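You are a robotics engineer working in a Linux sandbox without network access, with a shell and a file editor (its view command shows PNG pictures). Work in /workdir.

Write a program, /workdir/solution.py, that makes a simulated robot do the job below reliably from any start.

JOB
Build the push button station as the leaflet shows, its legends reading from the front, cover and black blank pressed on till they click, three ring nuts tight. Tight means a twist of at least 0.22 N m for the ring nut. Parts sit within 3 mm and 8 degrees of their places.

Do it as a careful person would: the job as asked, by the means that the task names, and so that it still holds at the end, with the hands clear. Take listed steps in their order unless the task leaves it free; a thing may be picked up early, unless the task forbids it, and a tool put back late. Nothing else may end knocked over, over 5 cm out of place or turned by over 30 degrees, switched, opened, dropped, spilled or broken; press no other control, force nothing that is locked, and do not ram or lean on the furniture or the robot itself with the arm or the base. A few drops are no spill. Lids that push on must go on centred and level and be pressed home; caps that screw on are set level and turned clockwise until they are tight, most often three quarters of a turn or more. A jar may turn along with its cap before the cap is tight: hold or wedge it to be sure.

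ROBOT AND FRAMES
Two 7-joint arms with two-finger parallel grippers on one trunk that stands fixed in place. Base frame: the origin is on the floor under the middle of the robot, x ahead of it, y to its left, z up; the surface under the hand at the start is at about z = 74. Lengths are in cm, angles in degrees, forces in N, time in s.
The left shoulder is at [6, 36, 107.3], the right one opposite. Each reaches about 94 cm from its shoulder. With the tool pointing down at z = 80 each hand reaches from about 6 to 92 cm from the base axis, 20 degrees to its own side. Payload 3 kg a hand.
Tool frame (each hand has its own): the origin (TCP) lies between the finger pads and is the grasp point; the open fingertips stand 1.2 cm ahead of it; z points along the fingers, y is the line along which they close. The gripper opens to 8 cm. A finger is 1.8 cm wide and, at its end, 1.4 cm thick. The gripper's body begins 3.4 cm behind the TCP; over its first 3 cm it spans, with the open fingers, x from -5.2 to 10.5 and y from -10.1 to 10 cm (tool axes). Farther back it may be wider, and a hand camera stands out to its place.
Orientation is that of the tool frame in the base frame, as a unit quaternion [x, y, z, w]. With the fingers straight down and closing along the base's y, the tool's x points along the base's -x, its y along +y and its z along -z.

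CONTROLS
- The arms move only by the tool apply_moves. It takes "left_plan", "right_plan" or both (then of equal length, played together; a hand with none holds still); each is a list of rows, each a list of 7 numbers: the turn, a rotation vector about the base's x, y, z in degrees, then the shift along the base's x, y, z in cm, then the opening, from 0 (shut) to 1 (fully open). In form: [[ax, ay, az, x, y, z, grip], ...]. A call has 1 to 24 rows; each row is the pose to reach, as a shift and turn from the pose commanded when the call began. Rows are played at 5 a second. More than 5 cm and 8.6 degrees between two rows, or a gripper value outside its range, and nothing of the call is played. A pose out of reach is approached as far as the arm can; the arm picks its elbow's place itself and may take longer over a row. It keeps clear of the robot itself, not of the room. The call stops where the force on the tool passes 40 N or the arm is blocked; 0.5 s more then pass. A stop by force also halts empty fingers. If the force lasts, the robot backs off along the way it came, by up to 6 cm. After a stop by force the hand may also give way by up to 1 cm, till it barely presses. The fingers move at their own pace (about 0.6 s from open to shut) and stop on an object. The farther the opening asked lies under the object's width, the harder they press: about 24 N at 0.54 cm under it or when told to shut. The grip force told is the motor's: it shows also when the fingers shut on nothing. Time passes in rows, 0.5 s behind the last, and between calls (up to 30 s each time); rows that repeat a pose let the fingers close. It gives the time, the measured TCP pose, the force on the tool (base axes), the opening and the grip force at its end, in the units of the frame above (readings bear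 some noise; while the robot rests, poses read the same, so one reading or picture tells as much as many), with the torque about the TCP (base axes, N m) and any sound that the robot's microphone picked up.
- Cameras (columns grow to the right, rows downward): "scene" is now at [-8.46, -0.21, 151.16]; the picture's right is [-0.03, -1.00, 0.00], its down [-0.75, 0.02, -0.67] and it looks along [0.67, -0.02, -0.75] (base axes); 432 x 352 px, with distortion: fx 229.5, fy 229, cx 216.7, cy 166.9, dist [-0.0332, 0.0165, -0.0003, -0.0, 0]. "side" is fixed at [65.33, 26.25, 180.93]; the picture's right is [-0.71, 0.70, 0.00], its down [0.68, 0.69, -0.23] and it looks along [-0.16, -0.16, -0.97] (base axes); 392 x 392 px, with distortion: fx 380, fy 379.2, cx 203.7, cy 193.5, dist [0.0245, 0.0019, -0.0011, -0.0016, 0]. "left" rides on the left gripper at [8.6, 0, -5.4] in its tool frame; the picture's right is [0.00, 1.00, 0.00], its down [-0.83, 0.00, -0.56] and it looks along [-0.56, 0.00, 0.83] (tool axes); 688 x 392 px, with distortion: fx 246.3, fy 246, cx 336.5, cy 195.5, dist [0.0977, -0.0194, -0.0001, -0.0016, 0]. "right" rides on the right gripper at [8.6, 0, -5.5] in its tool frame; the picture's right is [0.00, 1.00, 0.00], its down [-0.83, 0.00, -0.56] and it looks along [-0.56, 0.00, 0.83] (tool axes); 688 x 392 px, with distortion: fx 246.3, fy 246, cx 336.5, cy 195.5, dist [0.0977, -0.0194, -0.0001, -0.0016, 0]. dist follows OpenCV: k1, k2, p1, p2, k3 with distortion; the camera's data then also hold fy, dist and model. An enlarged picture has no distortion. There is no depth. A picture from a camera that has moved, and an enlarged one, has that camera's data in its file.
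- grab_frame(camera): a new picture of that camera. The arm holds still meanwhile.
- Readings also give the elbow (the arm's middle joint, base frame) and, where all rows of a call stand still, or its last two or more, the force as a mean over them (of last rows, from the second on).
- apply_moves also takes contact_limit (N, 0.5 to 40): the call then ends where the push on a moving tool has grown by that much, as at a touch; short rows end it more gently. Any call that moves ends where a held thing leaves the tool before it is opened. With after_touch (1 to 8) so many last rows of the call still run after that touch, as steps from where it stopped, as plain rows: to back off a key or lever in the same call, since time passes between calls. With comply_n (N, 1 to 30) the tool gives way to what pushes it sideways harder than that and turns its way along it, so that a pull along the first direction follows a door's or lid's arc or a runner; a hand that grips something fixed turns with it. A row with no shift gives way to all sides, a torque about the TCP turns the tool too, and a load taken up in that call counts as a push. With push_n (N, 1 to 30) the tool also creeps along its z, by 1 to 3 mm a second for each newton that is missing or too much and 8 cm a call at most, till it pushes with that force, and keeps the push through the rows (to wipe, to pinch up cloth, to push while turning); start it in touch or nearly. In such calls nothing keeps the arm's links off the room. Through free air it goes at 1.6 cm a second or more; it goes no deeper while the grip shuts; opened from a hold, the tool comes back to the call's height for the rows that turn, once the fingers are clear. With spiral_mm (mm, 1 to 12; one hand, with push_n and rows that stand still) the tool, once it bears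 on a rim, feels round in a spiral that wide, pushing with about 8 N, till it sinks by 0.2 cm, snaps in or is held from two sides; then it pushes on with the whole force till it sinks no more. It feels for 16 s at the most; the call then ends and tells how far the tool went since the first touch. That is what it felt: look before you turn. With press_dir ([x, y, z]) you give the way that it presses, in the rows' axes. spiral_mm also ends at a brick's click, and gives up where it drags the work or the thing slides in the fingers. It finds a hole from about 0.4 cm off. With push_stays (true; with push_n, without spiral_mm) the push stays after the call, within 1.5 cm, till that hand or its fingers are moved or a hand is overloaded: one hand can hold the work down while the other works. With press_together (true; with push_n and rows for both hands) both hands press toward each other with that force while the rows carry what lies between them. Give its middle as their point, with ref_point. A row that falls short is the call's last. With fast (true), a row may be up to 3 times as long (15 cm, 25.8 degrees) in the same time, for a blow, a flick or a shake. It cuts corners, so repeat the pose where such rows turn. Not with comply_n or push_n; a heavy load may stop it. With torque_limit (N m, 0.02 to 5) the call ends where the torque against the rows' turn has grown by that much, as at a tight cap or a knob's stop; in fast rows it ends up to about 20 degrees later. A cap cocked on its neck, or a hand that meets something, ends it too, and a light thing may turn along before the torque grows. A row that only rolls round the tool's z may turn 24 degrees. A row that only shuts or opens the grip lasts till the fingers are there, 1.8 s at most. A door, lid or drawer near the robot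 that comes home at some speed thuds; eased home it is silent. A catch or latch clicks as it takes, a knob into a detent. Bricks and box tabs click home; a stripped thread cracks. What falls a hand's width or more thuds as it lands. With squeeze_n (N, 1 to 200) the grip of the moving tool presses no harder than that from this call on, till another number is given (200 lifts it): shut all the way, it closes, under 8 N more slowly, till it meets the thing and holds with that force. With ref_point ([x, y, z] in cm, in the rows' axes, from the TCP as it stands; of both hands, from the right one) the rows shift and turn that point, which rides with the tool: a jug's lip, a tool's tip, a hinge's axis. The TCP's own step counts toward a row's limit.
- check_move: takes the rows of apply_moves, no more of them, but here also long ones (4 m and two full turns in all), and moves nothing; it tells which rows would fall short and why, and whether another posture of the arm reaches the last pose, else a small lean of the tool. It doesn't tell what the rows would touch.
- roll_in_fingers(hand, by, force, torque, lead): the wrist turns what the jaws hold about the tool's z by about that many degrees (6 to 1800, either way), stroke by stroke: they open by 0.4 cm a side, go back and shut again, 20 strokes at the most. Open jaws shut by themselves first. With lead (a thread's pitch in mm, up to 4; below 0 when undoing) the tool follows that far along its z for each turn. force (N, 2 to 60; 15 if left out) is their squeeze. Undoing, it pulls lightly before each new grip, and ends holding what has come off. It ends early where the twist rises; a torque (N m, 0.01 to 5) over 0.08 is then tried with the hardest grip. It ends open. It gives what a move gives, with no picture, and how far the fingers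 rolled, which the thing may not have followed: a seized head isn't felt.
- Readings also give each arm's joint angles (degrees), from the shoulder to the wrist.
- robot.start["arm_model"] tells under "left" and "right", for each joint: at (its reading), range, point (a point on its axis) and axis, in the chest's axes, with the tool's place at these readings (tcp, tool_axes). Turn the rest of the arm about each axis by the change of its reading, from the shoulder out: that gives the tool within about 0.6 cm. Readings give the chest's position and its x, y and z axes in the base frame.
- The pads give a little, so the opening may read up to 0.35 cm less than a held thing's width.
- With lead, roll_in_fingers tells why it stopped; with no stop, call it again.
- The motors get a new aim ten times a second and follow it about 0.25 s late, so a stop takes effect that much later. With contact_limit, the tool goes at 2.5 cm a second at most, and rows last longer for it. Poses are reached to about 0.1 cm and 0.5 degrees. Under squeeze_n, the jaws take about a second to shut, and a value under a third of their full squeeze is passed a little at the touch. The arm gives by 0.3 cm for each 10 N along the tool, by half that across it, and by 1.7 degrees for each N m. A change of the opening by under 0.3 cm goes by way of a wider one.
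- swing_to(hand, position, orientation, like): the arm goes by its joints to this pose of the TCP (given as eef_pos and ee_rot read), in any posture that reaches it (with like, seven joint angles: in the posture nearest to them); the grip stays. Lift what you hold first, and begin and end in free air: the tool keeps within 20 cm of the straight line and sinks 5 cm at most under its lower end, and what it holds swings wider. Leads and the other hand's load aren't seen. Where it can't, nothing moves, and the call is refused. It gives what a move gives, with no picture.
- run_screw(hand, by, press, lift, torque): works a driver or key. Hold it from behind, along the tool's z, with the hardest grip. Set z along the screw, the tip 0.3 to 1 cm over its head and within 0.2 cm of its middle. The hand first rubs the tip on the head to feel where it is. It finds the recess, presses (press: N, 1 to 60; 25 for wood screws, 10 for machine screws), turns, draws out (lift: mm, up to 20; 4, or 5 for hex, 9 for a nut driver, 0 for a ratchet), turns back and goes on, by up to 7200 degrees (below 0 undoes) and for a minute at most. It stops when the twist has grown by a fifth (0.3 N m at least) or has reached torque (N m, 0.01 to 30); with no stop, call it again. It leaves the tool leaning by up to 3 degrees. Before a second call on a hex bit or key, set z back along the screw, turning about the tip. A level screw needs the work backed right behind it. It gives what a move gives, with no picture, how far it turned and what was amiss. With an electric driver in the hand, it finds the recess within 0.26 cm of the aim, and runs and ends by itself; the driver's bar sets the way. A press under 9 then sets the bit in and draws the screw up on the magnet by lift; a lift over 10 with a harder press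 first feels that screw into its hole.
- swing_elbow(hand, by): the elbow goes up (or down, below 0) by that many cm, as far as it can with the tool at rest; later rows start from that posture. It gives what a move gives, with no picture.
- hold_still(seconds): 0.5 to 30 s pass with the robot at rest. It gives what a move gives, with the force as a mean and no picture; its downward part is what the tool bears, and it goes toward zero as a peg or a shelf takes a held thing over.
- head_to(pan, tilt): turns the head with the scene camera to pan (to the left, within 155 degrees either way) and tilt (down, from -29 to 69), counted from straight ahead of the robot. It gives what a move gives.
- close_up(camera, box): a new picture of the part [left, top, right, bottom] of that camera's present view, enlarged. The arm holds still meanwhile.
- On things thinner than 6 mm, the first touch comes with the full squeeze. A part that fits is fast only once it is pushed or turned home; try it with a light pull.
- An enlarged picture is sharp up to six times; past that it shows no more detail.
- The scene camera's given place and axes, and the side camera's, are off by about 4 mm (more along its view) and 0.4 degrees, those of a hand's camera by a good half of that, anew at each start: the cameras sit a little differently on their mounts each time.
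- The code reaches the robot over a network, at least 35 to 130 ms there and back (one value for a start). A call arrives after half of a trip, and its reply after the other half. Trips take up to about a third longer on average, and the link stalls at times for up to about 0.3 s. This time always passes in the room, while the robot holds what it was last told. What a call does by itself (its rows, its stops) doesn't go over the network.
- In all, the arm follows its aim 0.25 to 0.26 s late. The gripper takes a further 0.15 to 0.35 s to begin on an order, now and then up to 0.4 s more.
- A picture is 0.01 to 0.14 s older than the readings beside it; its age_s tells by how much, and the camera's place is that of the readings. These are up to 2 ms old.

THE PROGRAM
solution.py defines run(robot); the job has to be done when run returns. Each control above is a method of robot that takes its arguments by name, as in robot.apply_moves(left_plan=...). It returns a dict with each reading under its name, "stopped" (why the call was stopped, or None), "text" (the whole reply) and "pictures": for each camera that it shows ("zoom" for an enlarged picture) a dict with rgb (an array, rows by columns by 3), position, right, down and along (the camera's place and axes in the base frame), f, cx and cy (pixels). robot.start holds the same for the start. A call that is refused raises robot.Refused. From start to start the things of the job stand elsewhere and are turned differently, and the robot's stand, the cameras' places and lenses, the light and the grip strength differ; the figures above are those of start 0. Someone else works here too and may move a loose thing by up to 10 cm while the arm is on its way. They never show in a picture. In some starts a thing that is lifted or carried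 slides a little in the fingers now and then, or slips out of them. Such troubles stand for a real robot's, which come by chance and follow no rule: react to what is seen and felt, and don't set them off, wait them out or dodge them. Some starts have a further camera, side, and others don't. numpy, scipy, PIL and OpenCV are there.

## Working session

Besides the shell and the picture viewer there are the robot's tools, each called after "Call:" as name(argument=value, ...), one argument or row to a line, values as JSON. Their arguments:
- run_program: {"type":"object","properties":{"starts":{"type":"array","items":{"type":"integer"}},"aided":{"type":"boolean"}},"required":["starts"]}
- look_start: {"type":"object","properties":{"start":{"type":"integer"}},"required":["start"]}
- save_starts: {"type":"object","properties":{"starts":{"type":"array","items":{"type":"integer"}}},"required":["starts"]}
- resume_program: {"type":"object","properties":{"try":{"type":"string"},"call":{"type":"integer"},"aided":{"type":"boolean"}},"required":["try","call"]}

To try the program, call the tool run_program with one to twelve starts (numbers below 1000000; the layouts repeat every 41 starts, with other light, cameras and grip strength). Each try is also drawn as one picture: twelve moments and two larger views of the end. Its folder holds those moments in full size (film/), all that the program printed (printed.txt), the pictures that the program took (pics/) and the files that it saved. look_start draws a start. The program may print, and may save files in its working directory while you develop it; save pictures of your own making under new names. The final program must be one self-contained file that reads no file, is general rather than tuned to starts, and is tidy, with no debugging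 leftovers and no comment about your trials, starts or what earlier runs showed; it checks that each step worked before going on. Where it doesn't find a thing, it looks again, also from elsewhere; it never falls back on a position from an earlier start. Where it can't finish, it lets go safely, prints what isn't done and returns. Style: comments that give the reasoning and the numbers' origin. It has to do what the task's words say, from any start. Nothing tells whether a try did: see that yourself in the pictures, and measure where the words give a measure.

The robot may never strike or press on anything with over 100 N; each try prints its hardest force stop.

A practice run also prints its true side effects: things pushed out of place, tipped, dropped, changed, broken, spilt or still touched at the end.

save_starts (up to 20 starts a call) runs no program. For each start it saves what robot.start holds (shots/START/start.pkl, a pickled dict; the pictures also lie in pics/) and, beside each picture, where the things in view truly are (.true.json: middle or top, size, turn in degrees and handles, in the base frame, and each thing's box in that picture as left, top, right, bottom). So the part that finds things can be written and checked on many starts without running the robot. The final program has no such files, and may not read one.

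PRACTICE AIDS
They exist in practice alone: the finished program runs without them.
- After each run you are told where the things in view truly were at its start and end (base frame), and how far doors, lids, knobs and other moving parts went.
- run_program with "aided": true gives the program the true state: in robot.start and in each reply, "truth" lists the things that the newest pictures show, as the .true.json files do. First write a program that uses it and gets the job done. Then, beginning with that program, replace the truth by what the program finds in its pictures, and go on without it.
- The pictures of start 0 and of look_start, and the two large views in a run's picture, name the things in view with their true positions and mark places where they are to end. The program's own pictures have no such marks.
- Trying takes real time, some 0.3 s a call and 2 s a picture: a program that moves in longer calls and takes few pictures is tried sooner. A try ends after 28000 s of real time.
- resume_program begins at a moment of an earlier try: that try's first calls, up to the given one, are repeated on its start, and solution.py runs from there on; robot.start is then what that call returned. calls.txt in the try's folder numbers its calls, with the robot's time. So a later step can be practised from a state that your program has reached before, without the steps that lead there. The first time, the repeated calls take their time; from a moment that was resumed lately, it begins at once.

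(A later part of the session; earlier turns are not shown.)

```bash
cd /workdir; ls; wc -l src/*.py; cat src/h_job.py
```

```text
build.py
dbg.py
dev.py
ed.py
lg.sh
mont.py
old
pics
py
reg.py
runs
shots
show.py
slides.py
solution.py
src
start0
t.py
tmp
tr.py
tune.py
vis.py
   17 src/a_head.py
  191 src/b_geom.py
   97 src/c_parts.py
  247 src/d_vision.py
  145 src/e_find.py
  182 src/f_arm.py
  276 src/g_cell.py
  339 src/h_job.py
  121 src/z_dev.py
 1615 total

# ---------------------------------------------------------------- the job

Plan = namedtuple('Plan', 'arm grasp width goal turn')        # turn: in the seat; None for a stop on the way

LEAD = 1.5          # of the barrel's thread, mm per turn; a nut is down after three turns
FASTENED = ('cover', 'nut', 'blank')
TIGHT = 0.33        # 0.22 is asked for; at about 0.47 the nut forces the fingers open


class Job(Cell):
    def __init__(self, robot):
        super().__init__(robot)
        self.missed = []            # tool poses at which a grasp has failed
        self.engaged = set()        # parts that a catch or thread holds: lifting one would wreck the rest

    def prepare(self):
        self.survey()
        surveyed = self.places.get('box')
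        for arm in self.arms:
            self.persist(self.calibrate, arm)
        if surveyed is not None and gap(surveyed, self.places['box'])[0] < 3:
            self.head_error = (surveyed - self.places['box'])[:3, 3] * (1, 1, 0)
            self.clutter -= self.head_error
            for name in self.places.keys() - {'box'}:
                self.places[name] = pose(-self.head_error) @ self.places[name]

    def persist(self, step, subject, tries=6):
        for left in reversed(range(tries)):
            try:
                return step(subject)
            except Setback as setback:
                print('Setback:', setback)
                self.free_hands()
                if not left:
                    raise

    def free_hands(self):
        """Puts a held part down, and draws the hands back."""
        for arm in self.arms:
            for _ in range(2):
                with suppress(Setback):
                    if arm.held:
                        self.put_down(arm, self.nearest_stop(arm))
            while arm.lost:
                name, T = arm.lost.popitem()
                self.places[name] = at(upright(T), (*T[:2, 3], BOARD))
            if not arm.opening:
                arm.open(arm.width + 1)
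            if fingers(8).lowest(arm.tool) < OVER_ALL:
                arm.follow(arm.route(arm.tool, raised(backed(arm.tool, 3), 3), step=1), contact_limit=15)

    def build(self, name):
        self.sounds.clear()
        self.persist(self.fit, name)
        if self.sounds[-1:] == ['pop'] and 'cover' in self.built:
            # Work on a barrel can open the cover's catch.
            self.built = tuple(other for other in self.built if other != 'cover')
            self.places['cover'] = self.seat('cover')
            self.persist(self.fit, 'cover')

    def fit(self, name):
        """Brings a part to its seat, by way of the board if no one grasp suits both places."""
        for _ in range(4):
            looker, view = self.locate(name)
            self.see_neighbours(name, view)
            plan = self.choose(name, looker)
            if not plan:
                self.make_room(name)
                continue
            stays = name in self.engaged or SHAPES[name].kind in FASTENED and self.on_seat(name, 0.3)
            self.grip(name, plan, view)
            if plan.turn is not None:
                if not stays:
                    self.insert(name, plan)
                self.fasten(name, plan.arm)
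                return self.check(name, plan.arm)
            self.put_down(plan.arm, plan.goal)
        raise Setback(f'the {name} gets no nearer to its seat')

    def make_room(self, name):
        """Moves the nearest loose part away from one that no hand can get at."""
        T = self.places[name]
        away = {other: SHAPES[other].distance(apply(inv(self.places[other]) @ T, SHAPES[name].middle))
                for other in self.places.keys() & SEATS.keys() - self.engaged - {name}}
        for other in sorted(away, key=away.get):
            if away[other] < 10:
                looker, view = self.locate(other)
                if plan := self.choose(other, looker, T[:3, 3]):
                    self.grip(other, plan, view)
                    return self.put_down(plan.arm, plan.goal)
        del self.places[name]
        raise Setback(f'found no way to take the {name}')

    # ------------------------------------------------------------ planning

    def choose(self, name, looker, shun=None):
        """The arm, grasp and goal that cost least and that the robot says it can reach, if any.

        With a place to shun, the part is only to be moved away from there.
        """
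        shape, T = SHAPES[name], self.places[name]
        how, (holds, widths, prices) = HANDLING[shape.kind], grasps(shape.kind)
        points, floor = self.obstacles(name), min(shape.lowest(T), BOARD)
        picks = {}
        for arm in self.arms:
            picks[arm] = prices + np.maximum(arm.effort(T @ holds), arm.effort(backed(T @ holds, 5))) + (arm is not looker)
            for k in np.flatnonzero(picks[arm] < np.inf):
                picks[arm][k] += self.crowding(arm, T @ holds[k], widths[k] + 1.2, points, floor)
                picks[arm][k] += 5 * sum(np.less(gap(T @ holds[k], miss), (1.5, 10)).all() for miss in self.missed)

        def best(goals, costs, height, turns=None):
            options = []
            for arm in self.arms:
                usable = np.flatnonzero(picks[arm] < np.inf)
                tools = raised(goals @ holds[usable, None], height)
                total = picks[arm][usable, None] + costs[usable] + arm.effort(raised(tools, 3))
                total[np.minimum(HAND.lowest(tools) - 0.4, fingers(6).lowest(tools)) < BOARD] = np.inf
                options += [(total[k, j], arm, usable[k], j) for k, j in np.argwhere(total < np.inf)]
            options = [(cost + self.crowding(arm, raised(goals[j] @ holds[k], height), widths[k] + 1, points), arm, k, j)
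                       for cost, arm, k, j in cheapest(options, 200)]
            for _, arm, k, j in cheapest(options, 20):
                pick, place = T @ holds[k], goals[j] @ holds[k]
                if self.reaches(arm, raised(pick, 7), pick, raised(pick, 7), raised(place, how.hover), place):
                    return Plan(arm, holds[k], widths[k], goals[j], None if turns is None else turns[j])
            return None

        # At the seat the camera best looks across the box.
        turns = spin(np.arange(how.turns) * 360 / how.turns)
        seats = self.seat(name) @ turns
        at_seat = np.where(tilt(holds @ DOWN) < how.slant + 1, 0, np.inf)[:, None] + 1.5 * abs((turns @ holds[:, None])[..., 1, 0])
        plan = best(seats, at_seat, how.stop + 0.3, turns) if shun is None else None
        if plan or name in self.engaged:
            return plan
        stops, costs = self.stops(name, T, points, shun)
        onward = [(arm.effort(stops @ holds[:, None]).T + prices + (at_seat + arm.effort(seats @ holds[:, None])).min(1))
                  .min(1) for arm in self.arms]
        return best(stops, np.tile(costs + np.minimum(np.min(onward, axis=0), 30), (len(holds), 1)), 0.3)

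    def stops(self, name, T, points, shun=None):
        """Poses on the bare board in which the part, now at T, can be set down, and a price for each."""
        shape = SHAPES[name]
        attitudes, prices = np.eye(4)[None], (0,)
        if shape.kind == 'operator':
            # Let go at 10 degrees it falls onto its foot: it tips over only at about 30. One that
            # can't be stood up from where it lies is first laid where there is room.
            attitudes = pose(turn=[(0, 0, 0), (10, 0, 0), (-10, 0, 0), (0, 10, 0), (0, -10, 0)] + [(0, 90, 0)] * (tilt(T) > 30))
            attitudes[5:], prices = attitudes[5:] @ spin(-np.degrees(np.arctan2(T[2, 1], -T[2, 0]))), (0, 2, 2, 2, 2, 12)
        spots = PLAN[::5, ::5][(self.vacant & self.bench)[::5, ::5]]
        spots = (pose(np.c_[spots, np.zeros(len(spots))])[:, None] @ spin(np.arange(0, 360, 30))).reshape(-1, 4, 4)
        near, found = spatial.cKDTree(points[:, :2]), []
        for attitude, price in zip(attitudes, prices):
            poses = raised(spots @ attitude, BOARD - shape.lowest(attitude))
            foot = apply(poses, shape.points[::len(shape.points) // 30 + 1])
            room = near.query(foot[..., :2], distance_upper_bound=8)[0].min(1)
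            costs = price + norm(poses[:, :2, 3] - T[:2, 3], axis=1) / 15 + np.maximum(6 - room, 0)
            if shun is not None:
                costs += np.maximum(16 - norm(poses[:, :2, 3] - shun[:2], axis=1), 0)
            usable = np.flatnonzero(on_plan(self.vacant, foot).all(1) & (room > 2))
            usable = usable[np.argsort(costs[usable])[:250]]
            found.append((poses[usable], costs[usable]))
        return map(np.concatenate, zip(*found))

    def nearest_stop(self, arm):
        """Where to put the held part down; at worst where it lay."""
        points = self.obstacles()
        stops, costs = self.stops(arm.held, arm.tool @ arm.in_hand, points)
        tools = raised(stops @ inv(arm.in_hand), 0.3)
        costs = costs + arm.effort(tools) + abs(arm.roll(tools) - arm.roll(arm.tool)) / 60
        options = [(cost + self.crowding(arm, T, arm.width + 1, points), T, stop)
                   for cost, T, stop in cheapest(zip(costs, tools, stops), 100)]
        return next((stop for _, T, stop in cheapest(options, 10) if arm.can_follow(raised(T, 3), T)), self.places[arm.held])

    # ------------------------------------------------------------ taking and putting down

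    def grip(self, name, plan, first_view):
        arm, shape, T = plan.arm, SHAPES[name], self.places[name]
        arm.opening = plan.width + 1.2
        self.travel(arm, backed(T @ plan.grasp, 6.5))
        view = arm.picture(apply(T, shape.corners))
        view.blockers = view.hand + self.things(name)
        if measure(shape, T, [view], (0.3, 0.3, 0.3, 3, 3, 4))[1] < SEEN:
            raise Setback(f'the {name} is no longer where it was')
        # Most likely it stands level, on the table, on the board or on rails.
        levels = np.array([TABLE, BOARD, BOARD + RAILS.get(shape.kind, 0), self.seat(name)[2, 3]][:3 + self.on_seat(name, 1)])
        level = at(upright(T), (*T[:2, 3], levels[abs(levels - T[2, 3]).argmin()]))
        T, _ = best_fit(shape, [T], [first_view, view], (level, (0.3, 0.3, 0.005, 0.01, 0.01, 4)), (0.3, 0.3, 0.3, 4, 4, 4))
        self.places[name], tool = T, T @ plan.grasp
        self.missed.append(tool)
        arm.move(backed(tool, 3.5))
        if arm.feel(tool, 0.4, 4) > 0.25:
            raise Setback(f'a finger met something on the way to the {name}')
        arm.settle(tool, 0.08)
        if fingers(8).lowest(tool) < shape.lowest(T) + 0.1 < BOARD + 0.3:
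            # A plate flat on the bench is thinner than the camera's error, so the bench is felt for.
            arm.feel(raised(tool, -0.4), 0.06, 2)
        arm.shut()
        if not -0.4 < arm.width - plan.width < 0.25:
            raise Setback(f'the fingers shut to {arm.width:.1f} cm on the {name}')
        arm.held, arm.in_hand = name, inv(arm.tool) @ T
        arm.in_hand[1, 3] = inv(plan.grasp)[1, 3]          # the fingers centre it
        self.missed.pop()

    def lift(self, arm):
        arm.move(raised(arm.tool, 2.5), step=1, rest=0)

    def see_held(self, arm, view):
        """Measures the part in the fingers. It can slide along the pads and turn about their axis."""
        shape, T = SHAPES[arm.held], view.tool @ arm.in_hand
        view.blockers = view.hand + self.things()
        turn = 2.5 if shape.kind == 'operator' else 0.5         # a round barrel has no flats to line it up
        slid = [raised(T, -by) for by in ((0.3, 1.4) if shape.kind == 'operator' else (0.3,))]
        T, quality = best_fit(shape, slid, [view], (T, (0.1, 0.04, 0.015, 0.2, 0.2, turn)), (0.4, 0.05, 0.4, 1, 6, turn), view.tool)
        if quality < 1.7 * SEEN:
            raise Setback(f'the {arm.held} is not to be made out in the fingers')
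        arm.in_hand = inv(view.tool) @ T
        return shape, T

    def put_down(self, arm, goal):
        name = arm.held
        self.lift(arm)
        self.carry(arm, raised(goal @ inv(arm.in_hand), 2.5))
        arm.feel(raised(goal @ inv(arm.in_hand), -1.2), 0.25, 3)
        T = arm.tool @ arm.in_hand
        self.places[name] = upright(T) if tilt(T) < 20 else T
        self.let_go(arm, 0.6)

    def let_go(self, arm, by):
        arm.open(arm.width + 0.1 + 2 * by)
        arm.follow(arm.route(arm.tool, backed(arm.tool, 3.5), step=0.7))
        arm.move(backed(arm.tool, 3), rest=3)

    # ------------------------------------------------------------ fitting

    def aim(self, name, plan):
        """The tool's pose with the part in its seat. Both are measured in one picture, so its errors cancel."""
        arm, kind = plan.arm, SHAPES[name].kind
        # The cover would hide the box, so it is looked at from beside it.
        side = np.sign((inv(self.seat(name)) @ self.places[name])[0, 3])
        offset = pose((7 * side * (kind == 'cover'), 0, HANDLING[kind].hover))
        for _ in range(4):
            hover = self.seat(name) @ offset @ plan.turn @ inv(arm.in_hand)
            self.carry(arm, hover)
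            view = arm.picture(np.r_[apply(arm.tool @ arm.in_hand, SHAPES[name].corners), apply(self.seat(name), SHAPES[name].corners)])
            held = self.see_held(arm, view)
            if not self.see_station(view, held):
                self.locate('box', [arm])
            elif gap(hover, self.seat(name) @ offset @ plan.turn @ inv(arm.in_hand))[0] < 1:
                break
        else:
            raise Setback('the station is not to be seen from over it')
        seat = self.seat(name)
        if kind in ('plate', 'nut'):
            # An operator has 0.13 cm of play, twice that of the part that goes over its barrel.
            operator = name.replace(kind, 'operator')
            view.blockers = view.hand + [held] + self.things(operator)
            T, quality = measure(SHAPES[operator], self.seat(operator), [view], (0.08, 0.08, 0.02, 0.3, 0.3, 0.01))
            if quality > SEEN:
                seat = pose((apply(T, (0, 0, 5.8)) - self.seat(operator)[:3, 3]) * (1, 1, 0)) @ seat
        return seat @ plan.turn @ inv(arm.in_hand)

    def lower(self, arm, goal, how):
        """Feels the part down into its close fit; true if it went in."""
        arm.move(at(goal, (*goal[:2, 3], arm.tool[2, 3])))
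        if arm.feel(raised(goal, how.entry + 0.3), 0.4, 4) > 0.3:
            return False
        arm.settle(raised(goal, how.entry + 0.3), 0.03)
        bottom = raised(goal, how.stop - 0.15)
        arm.feel(bottom, 0.12, 4)
        # Caught on the rim, it mostly slides in under a light push. A spiral would drag a part that has.
        for options in ({}, dict(spiral_mm=2)):
            if arm.tool[2, 3] - bottom[2, 3] > 0.55:
                arm.press(5, **options)
        return arm.tool[2, 3] - bottom[2, 3] < 0.55

    def insert(self, name, plan):
        arm, how = plan.arm, HANDLING[SHAPES[name].kind]
        self.lift(arm)
        for _ in range(3):
            goal = self.aim(name, plan)
            if self.lower(arm, goal, how):
                self.places[name] = goal @ arm.in_hand
                return
            arm.move(raised(arm.tool, how.entry + 1.5), step=0.8)
        raise Setback(f'the {name} does not go in')

    def fasten(self, name, arm):
        """Screws or presses the part home, if it is one of those, and lets go."""
        kind, fast = SHAPES[name].kind, True
        if kind == 'nut':
            arm.press(4)
            self.engaged.add(name)
            fast = any(arm.screw(720, TIGHT, LEAD) for _ in range(3))
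        elif kind in FASTENED:
            for force in (20, 30):
                arm.press(force, 10)
                if fast := self.sounds[-1:] in (['snap'], ['click']):
                    self.engaged.add(name)
                    break
        self.let_go(arm, 0.35 * bool(arm.held))
        if kind == 'nut':
            arm.unroll()
        if not fast:
            raise Setback(f'the {name} did not {"get tight" if kind == "nut" else "click"}')

    def check(self, name, arm):
        """Looks whether the part sits in its seat. One view tells depth badly, so doubt calls for more."""
        shape, views = SHAPES[name], []
        turn = 20 if shape is NUT else 3
        for yaw in (None, 70, -70):
            if views:
                self.go_and_face([arm], self.seat(name)[:3, 3], 16, yaw_and_lean(views[0].tool)[0] + yaw)
            views.append(arm.picture(apply(self.seat(name), shape.corners * (1, 1, 1) + 5 * unit(shape.corners * (1, 1, 0)))))
            if not self.see_station(views[-1]):
                raise Setback('the station is not where it was')
            views[-1].blockers = views[-1].hand + self.things(name)
            seated = at(upright(self.places[name]), self.seat(name)[:3, 3])
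            T, quality = best_fit(shape, [seated], views, (seated, (0.1, 0.1, 0.05, 0.5, 0.5, turn)), (0.2, 0.2, 0.6, 6, 6, turn))
            if quality > 1.5 * SEEN and gap(T, seated)[0] < 0.25 and tilt(T) < 4:
                del self.places[name]
                self.built += (name,)
                return
        self.places[name] = T
        raise Setback(f'the {name} does not sit in its seat')


def run(robot):
    job = Job(robot)
    try:
        job.prepare()
        for name in SEATS:
            job.build(name)
    except (Setback, robot.Refused) as reason:
        print('Gave up:', reason)
    for arm in job.arms:
        with suppress(Setback, robot.Refused):
            job.park(arm)
    missing = [name for name in SEATS if name not in job.built]
    print('Not done: ' + ', '.join(missing) if missing else 'The station is built.')
```

```bash
cd /workdir; cat src/a_head.py src/b_geom.py src/c_parts.py
```

```text
"""Builds the push button station: operators, cover, legend plates, ring nuts, blank.

Every part is described as a few prisms. The same description serves to find
the part by its colours, to measure its pose by its edges (on the bench and in
the fingers) and to keep the hand clear of it. Lengths are in cm, angles in
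degrees, forces in N, torques in N m; a pose is a 4 x 4 matrix.
"""
import re
from collections import namedtuple
from contextlib import suppress
from functools import cached_property, lru_cache

import cv2
import numpy as np
from scipy import ndimage, spatial
from scipy.spatial.transform import Rotation


# ---------------------------------------------------------------- poses

def pose(place=(0, 0, 0), turn=(0, 0, 0)):
    """Pose from a place and a rotation vector; both may be stacks."""
    place, turn = np.asarray(place, float), np.asarray(turn, float)
    T = np.tile(np.eye(4), np.broadcast_shapes(place.shape, turn.shape)[:-1] + (1, 1))
    T[..., :3, :3] = Rotation.from_rotvec(turn.reshape(-1, 3), degrees=True).as_matrix().reshape(*turn.shape, 3)
    T[..., :3, 3] = place
    return T


def spin(angle):
    return pose(turn=np.multiply.outer(angle, (0, 0, 1)))


def at(T, place):
    """The same orientation at another place."""
    T = T.copy()
    T[..., :3, 3] = place
    return T


def raised(T, by):
    return pose((0, 0, by)) @ T


def nudged(T, x):
    """T shifted by x[:3] and turned about its own origin by x[3:6], in the outer axes."""
    x = np.asarray(x, float)
    return at(pose(turn=x[..., 3:6]) @ T, T[..., :3, 3] + x[..., :3])


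def apply(T, points):
    points = np.asarray(points, float)
    shift = T[..., :3, 3] if T.ndim == 2 else T[..., None, :3, 3]
    return points @ np.swapaxes(T[..., :3, :3], -1, -2) + shift


def turn_between(A, B):
    return Rotation.from_matrix(B[:3, :3] @ A[:3, :3].T).as_rotvec(degrees=True)


def gap(A, B):
    """Distance and angle between two poses."""
    return norm(A[:3, 3] - B[:3, 3]), norm(turn_between(A, B))


def tilt(T):
    """Angle between a part's z and the vertical."""
    return np.degrees(np.arccos(np.clip(T[..., 2, 2], -1, 1)))


def heading(T):
    return np.degrees(np.arctan2(T[..., 1, 0], T[..., 0, 0]))


def wrapped(angle):
    return (angle + 180) % 360 - 180


def upright(T):
    """T turned about its origin, by the shortest way, till its z points up."""
    return nudged(T, (0, 0, 0, *unit(np.cross(T[:3, 2], (0, 0, 1))) * tilt(T)))


def unit(v):
    return v / np.maximum(norm(v, axis=-1, keepdims=True), 1e-9)


norm, inv = np.linalg.norm, np.linalg.inv
DOWN = pose(turn=(0, 180, 0))       # fingers down, closing along y, camera on the robot's side


# ---------------------------------------------------------------- shapes

def polygon(across, sides=32):
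    """Regular outline, `across` wide over its flats; 32 sides stand for a circle."""
    angle = (np.arange(sides) + 0.5) * 2 * np.pi / sides
    return np.c_[np.cos(angle), np.sin(angle)] * across / 2 / np.cos(np.pi / sides)


def rectangle(deep, wide, radius=0.0):
    corners = np.array([(1, 1), (-1, 1), (-1, -1), (1, -1)]) * (deep / 2 - radius, wide / 2 - radius)
    if not radius:
        return corners
    angle = np.radians(90 * np.arange(4)[:, None] + np.linspace(0, 90, 4))
    return (corners[:, None] + radius * np.stack([np.cos(angle), np.sin(angle)], -1)).reshape(-1, 2)


class Prism:
    """A convex outline (anticlockwise) drawn up from z0 to z1, less the prisms in `cuts`."""

    def __init__(self, outline, z0, z1, paint=None, cuts=(), rims=(True, True)):
        self.outline, self.z0, self.z1 = outline, z0, z1
        self.paint, self.cuts, self.rims = paint, cuts, rims
        self.sides = np.roll(outline, -1, 0) - outline
        self.outward = np.c_[unit(self.sides)[:, ::-1] * (1, -1), np.zeros(len(outline))]
        self.normals = np.r_[self.outward, [(0, 0, 1), (0, 0, -1)]]
        self.offsets = np.r_[(self.outward[:, :2] * outline).sum(1), z1, -z0]

    def shifted(self, by):
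        return Prism(self.outline + by[:2], self.z0 + by[2], self.z1 + by[2], self.paint,
                     [cut.shifted(by) for cut in self.cuts], self.rims)

    def distance(self, points):
        """Signed distance, a little too short off the corners."""
        d = (points @ self.normals.T - self.offsets).max(-1)
        for cut in self.cuts:
            d = np.maximum(d, -cut.distance(points) + 1e-3)
        return d

    def span(self, origins, rays):
        rate = rays @ self.normals.T + 1e-12
        t = (self.offsets - origins @ self.normals.T) / rate
        return np.where(rate < 0, t, 0).max(1), np.where(rate > 0, t, 1e9).min(1)

    def blocks(self, origins, rays):
        enter, leave = self.span(origins, rays)
        blocked = (leave - enter > 0.02) & (leave > 0.06)
        for cut in self.cuts:
            first, last = cut.span(origins, rays)
            blocked &= ~((first < enter + 0.03) & (last > leave - 0.03))
        return blocked

    def around(self, step):
        """Points along the outline, and the side that each lies on."""
        counts = np.maximum(1, np.round(norm(self.sides, axis=1) / step)).astype(int)
        side = np.repeat(np.arange(len(counts)), counts)
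        share = np.concatenate([(np.arange(n) + 0.5) / n for n in counts])
        return self.outline[side] + share[:, None] * self.sides[side], side, counts

    def edges(self, step):
        """Rows of point, direction and, for a smooth side, the normals that meet there."""
        rows = []
        xy, side, _ = self.around(step)
        for z, seen in zip((self.z0, self.z1), self.rims):
            if seen:
                rows.append(np.c_[xy, np.full(len(xy), z), unit(self.sides)[side], np.zeros((len(xy), 7))])
        before = np.roll(self.outward, 1, 0)
        smooth = ((before * self.outward).sum(1) > 0.8)[:, None]
        for z in np.arange(self.z0 + step / 2, self.z1 - step / 4, step) if all(self.rims) else ():
            rows.append(np.c_[self.outline, np.tile((z, 0, 0, 1), (len(before), 1)),
                              before * smooth, self.outward * smooth])
        return np.concatenate([np.zeros((0, 12))] + rows + [cut.edges(step) for cut in self.cuts])

    def skin(self, step):
        """Rows of point, normal and area that cover the surface."""
        xy, side, counts = self.around(step)
        levels = max(1, round((self.z1 - self.z0) / step))
        height = (self.z1 - self.z0) / levels
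        area = (norm(self.sides, axis=1) / counts)[side] * height
        every = max(1, int(step * height / area.mean()))
        rows = [np.c_[xy, np.full(len(xy), self.z0 + (k + 0.5) * height), self.outward[side], area * every][::every]
                for k in range(levels)]
        low, size = self.outline.min(0), np.ptp(self.outline, axis=0)
        n = np.maximum(1, np.round(size / step * (1.5 if self.cuts else 1))).astype(int)
        grid = low + (np.indices(n).reshape(2, -1).T + 0.5) * size / n
        for z, up in ((self.z1, 1), (self.z0, -1)):
            face = np.c_[grid, np.tile((z, 0, 0, up, np.prod(size / n)), (len(grid), 1))]
            rows.append(face[self.distance(face[:, :3] - (0, 0, 0.01 * up)) < 0])
        return np.concatenate(rows)


class Shape:
    """A part made of prisms. Its origin is the middle of its foot, x points to the back."""

    def __init__(self, kind, prisms, edge_step=0.2, skin_step=0.7):
        self.kind, self.prisms = kind, prisms
        self.edges = np.concatenate([p.edges(edge_step) for p in prisms])
        skins = [p.skin(skin_step) for p in prisms]
        self.skin = np.concatenate(skins)
        self.paint = np.repeat([p.paint for p in prisms], [len(s) for s in skins])
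        self.corners = np.concatenate([np.c_[p.outline, np.full(len(p.outline), z)]
                                       for p in prisms for z in (p.z0, p.z1)])
        self.points = np.r_[self.skin[:, :3], self.edges[::len(self.edges) // 200 + 1, :3]]
        self.middle = (self.corners.min(0) + self.corners.max(0)) / 2
        self.radius = norm(self.corners - self.middle, axis=1).max()

    def distance(self, points):
        return np.min([p.distance(points) for p in self.prisms], axis=0)

    def lowest(self, T):
        return apply(T, self.corners)[..., 2].min(-1)

    def hides(self, points, rays):
        along = np.maximum(((self.middle - points) * rays).sum(1), 0)
        hidden = norm(points + along[:, None] * rays - self.middle, axis=1) < self.radius
        hidden[hidden] = np.any([p.blocks(points[hidden], rays[hidden]) for p in self.prisms], axis=0)
        return hidden


# ---------------------------------------------------------------- the kit
# Sizes were measured in close pictures of the parts and with the fingers.

TABLE, BOARD = 74.0, 74.9                       # heights of the table and of the kit board on it
RAILS = {'cover': 0.8, 'plate': 0.9}            # heights of the rails that these lie on
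COLOURS = ('white', 'green', 'red')             # the leaflet's order, from the gland end
HOLES = [(-0.4, y) for y in (9.78, 3.26, -3.26, -9.78)]     # the last is the blank's
TOP, FOOT = (False, True), (True, False)        # which rim of a prism shows as an edge


def operator_shape(colour):
    """Contact block, coloured band, flange, threaded barrel, bezel and cap."""
    return Shape('operator', [
        Prism(rectangle(3.52, 3.52), 0, 2.1, 'black'), Prism(rectangle(3.38, 3.38, 0.3), 2.1, 3.21, colour),
        Prism(rectangle(3.77, 3.77, 0.3), 3.21, 3.64, 'metal'), Prism(polygon(2.98), 3.64, 5.82, 'metal'),
        Prism(polygon(2.83), 5.82, 6.04, 'metal', rims=TOP), Prism(polygon(2.4), 6.04, 6.64, colour),
        Prism(polygon(2.2), 6.64, 6.8, colour, rims=TOP)])


def plate_shape(colour):
    """The hole lies toward the front, the legend behind it."""
    hole = Prism(polygon(3.12) + (-0.6, 0), 0, 0.28)
    return Shape('plate', [Prism(rectangle(5.11, 4.4, 0.3), 0, 0.28, colour, [hole])], skin_step=0.5)


BOX = Shape('box', [Prism(rectangle(5.54, 26.98), -0.05, 3.8, 'blue', [Prism(rectangle(5.08, 26.3), 0.64, 3.8)]),
                    Prism(rectangle(2.2, 1.9) + (0, 14.45), 0.9, 3.1, 'gold', rims=(False, False))]
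            + [Prism(rectangle(4.26, 4.26) + hole, 0.64, 1.71, 'blue',
                     [Prism(rectangle(3.78, 3.78) + hole, 0.64, 1.71, rims=FOOT)]) for hole in HOLES[:3]], 0.4, 1.2)
COVER = Shape('cover', [Prism(rectangle(5.59, 27), 0.49, 1.45, 'white',
                              [Prism(polygon(3.12) + hole, 0.49, 1.45, rims=TOP) for hole in HOLES])], 0.4, 1.0)
NUT = Shape('nut', [Prism(polygon(3.8, 8), 0, 0.88, 'mirror', [Prism(polygon(3.1), 0, 0.88, rims=FOOT)]),
                    Prism(polygon(3.61, 8), 0.88, 1, 'mirror', [Prism(polygon(3.1), 0.88, 1, rims=TOP)], TOP)],
            0.15, 0.4)
BLANK = Shape('blank', [Prism(polygon(2.98), 0, 0.72, 'black'), Prism(polygon(3.8), 0.72, 1.52, 'black'),
                        Prism(polygon(3.5), 1.52, 1.72, 'black', rims=TOP)])
LEAFLET = Shape('leaflet', [Prism(rectangle(29.7, 42), 0, 0.1, 'print')], 0.8, 1.5)

# The parts in the leaflet's order: name, shape and seat in the box's frame.
STATIONS = list(zip(COLOURS, HOLES))
STEPS = ([(c + ' operator', operator_shape(c), (x, y, 0.62)) for c, (x, y) in STATIONS]
         + [('cover', COVER, (0, 0, 3.4))]
         + [(c + ' plate', plate_shape(c), (x + 0.6, y, 4.87)) for c, (x, y) in STATIONS]
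         + [(c + ' nut', NUT, (x, y, 5.15)) for c, (x, y) in STATIONS]
         + [('blank', BLANK, (*HOLES[3], 4.13))])
SHAPES = {'leaflet': LEAFLET, 'box': BOX, **{name: shape for name, shape, _ in STEPS}}
SEATS = {name: pose(seat) for name, _, seat in STEPS}

# turns: in how many ways it fits its seat. slant: the most that the fingers may lean there. Heights
# over the seat: hover, where the camera sees past the part; entry, where the close fit begins;
# stop, how far it goes down in the fingers.
Handling = namedtuple('Handling', 'turns slant hover entry stop')
HANDLING = {'operator': Handling(4, 30, 6.0, 1.1, 0.0), 'cover': Handling(1, 0, 7.0, 2.3, 0.0),
            'plate': Handling(1, 20, 5.5, 1.8, 0.45), 'nut': Handling(8, 0, 5.3, 1.5, 0.45),
            'blank': Handling(12, 0, 4.0, 0.75, 0.0)}

# Ways to hold a part: turns, slants, width, and the height of the fingertips' lowest corner. That
# stays over an operator's flange and over the underside of cover, nut and blank's head. It reaches
# past a plate, unless that lies flat on the bench. A slant gains reach, keeps the gripper's body
# off a tall neighbour, and stands a lying operator up.
HOLDS = {'operator': [(range(0, 360, 30), (15, 30, 45, 55, 70, 90, 115), 2.98, 3.89)],
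         'cover': [((90, 270), (), 5.59, 0.6)],
         'plate': [((0, 180), (20, 35), 4.4, -0.45), ((0, 180), (20, 35), 4.4, 0.04), ((90, 270), (20, 35), 5.11, 0.04)],
         'nut': [(range(0, 360, 45), (20, 35), 3.8, 0.18)],
         'blank': [(range(0, 360, 30), (20, 35), 3.8, 0.9)]}


def grasps(kind):
    """Tool poses in the part's frame, the width between the fingers and a price for each."""
    turn, slant, width, tips, rank = np.array([(turn, slant, width, tips, rank)
                                               for rank, (turns, slants, width, tips) in enumerate(HOLDS[kind])
                                               for turn in turns for slant in (0, *slants, *np.negative(slants))]).T
    height = tips + 1.2 * np.maximum(np.cos(np.radians(slant)), 0) + 0.9 * abs(np.sin(np.radians(slant)))
    price = abs(slant) / 15 + 5 * rank + 0.5 * (turn % 90 > 0) * (kind == 'operator')
    return spin(turn) @ pose(np.outer(height, (0, 0, 1)), np.outer(slant, (0, 1, 0))) @ DOWN, width, price


@lru_cache(None)
def station_shape(built):
    """The box with the named parts in their seats."""
    prisms = [prism.shifted(SEATS[name][:3, 3]) for name in built for prism in SHAPES[name].prisms]
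    return Shape('box', BOX.prisms + prisms, 0.4, 1.2) if built else BOX


@lru_cache(None)
def fingers(opening):
    """The two fingers in the tool frame: 1.8 wide, 1.4 thick at the end, stouter behind it."""
    return Shape('hand', [Prism(rectangle(wide, thick) + (0, side * (opening / 2 + inset + thick / 2)), z0, z1)
                          for side in (1, -1)
                          for wide, thick, inset, z0, z1 in ((1.8, 1.4, 0, -0.9, 1.2), (2, 2.2, 0.2, -3.4, -0.9))], 2, 2)


# The gripper's body, its camera on a bracket and the wrist, in the tool frame, from pictures of them.
HAND = Shape('hand', [Prism(rectangle(5, 20.6, 1), -6, -3.4), Prism(rectangle(6.6, 20.6, 1.5), -11, -6),
                      Prism(rectangle(4.4, 3.6) + (8.7, 0), -9, -4.2), Prism(rectangle(5, 2) + (5.5, 0), -11, -7),
                      Prism(rectangle(11, 20.6, 4), -15, -11), Prism(polygon(16, 12), -28, -15)], 3, 3)
```

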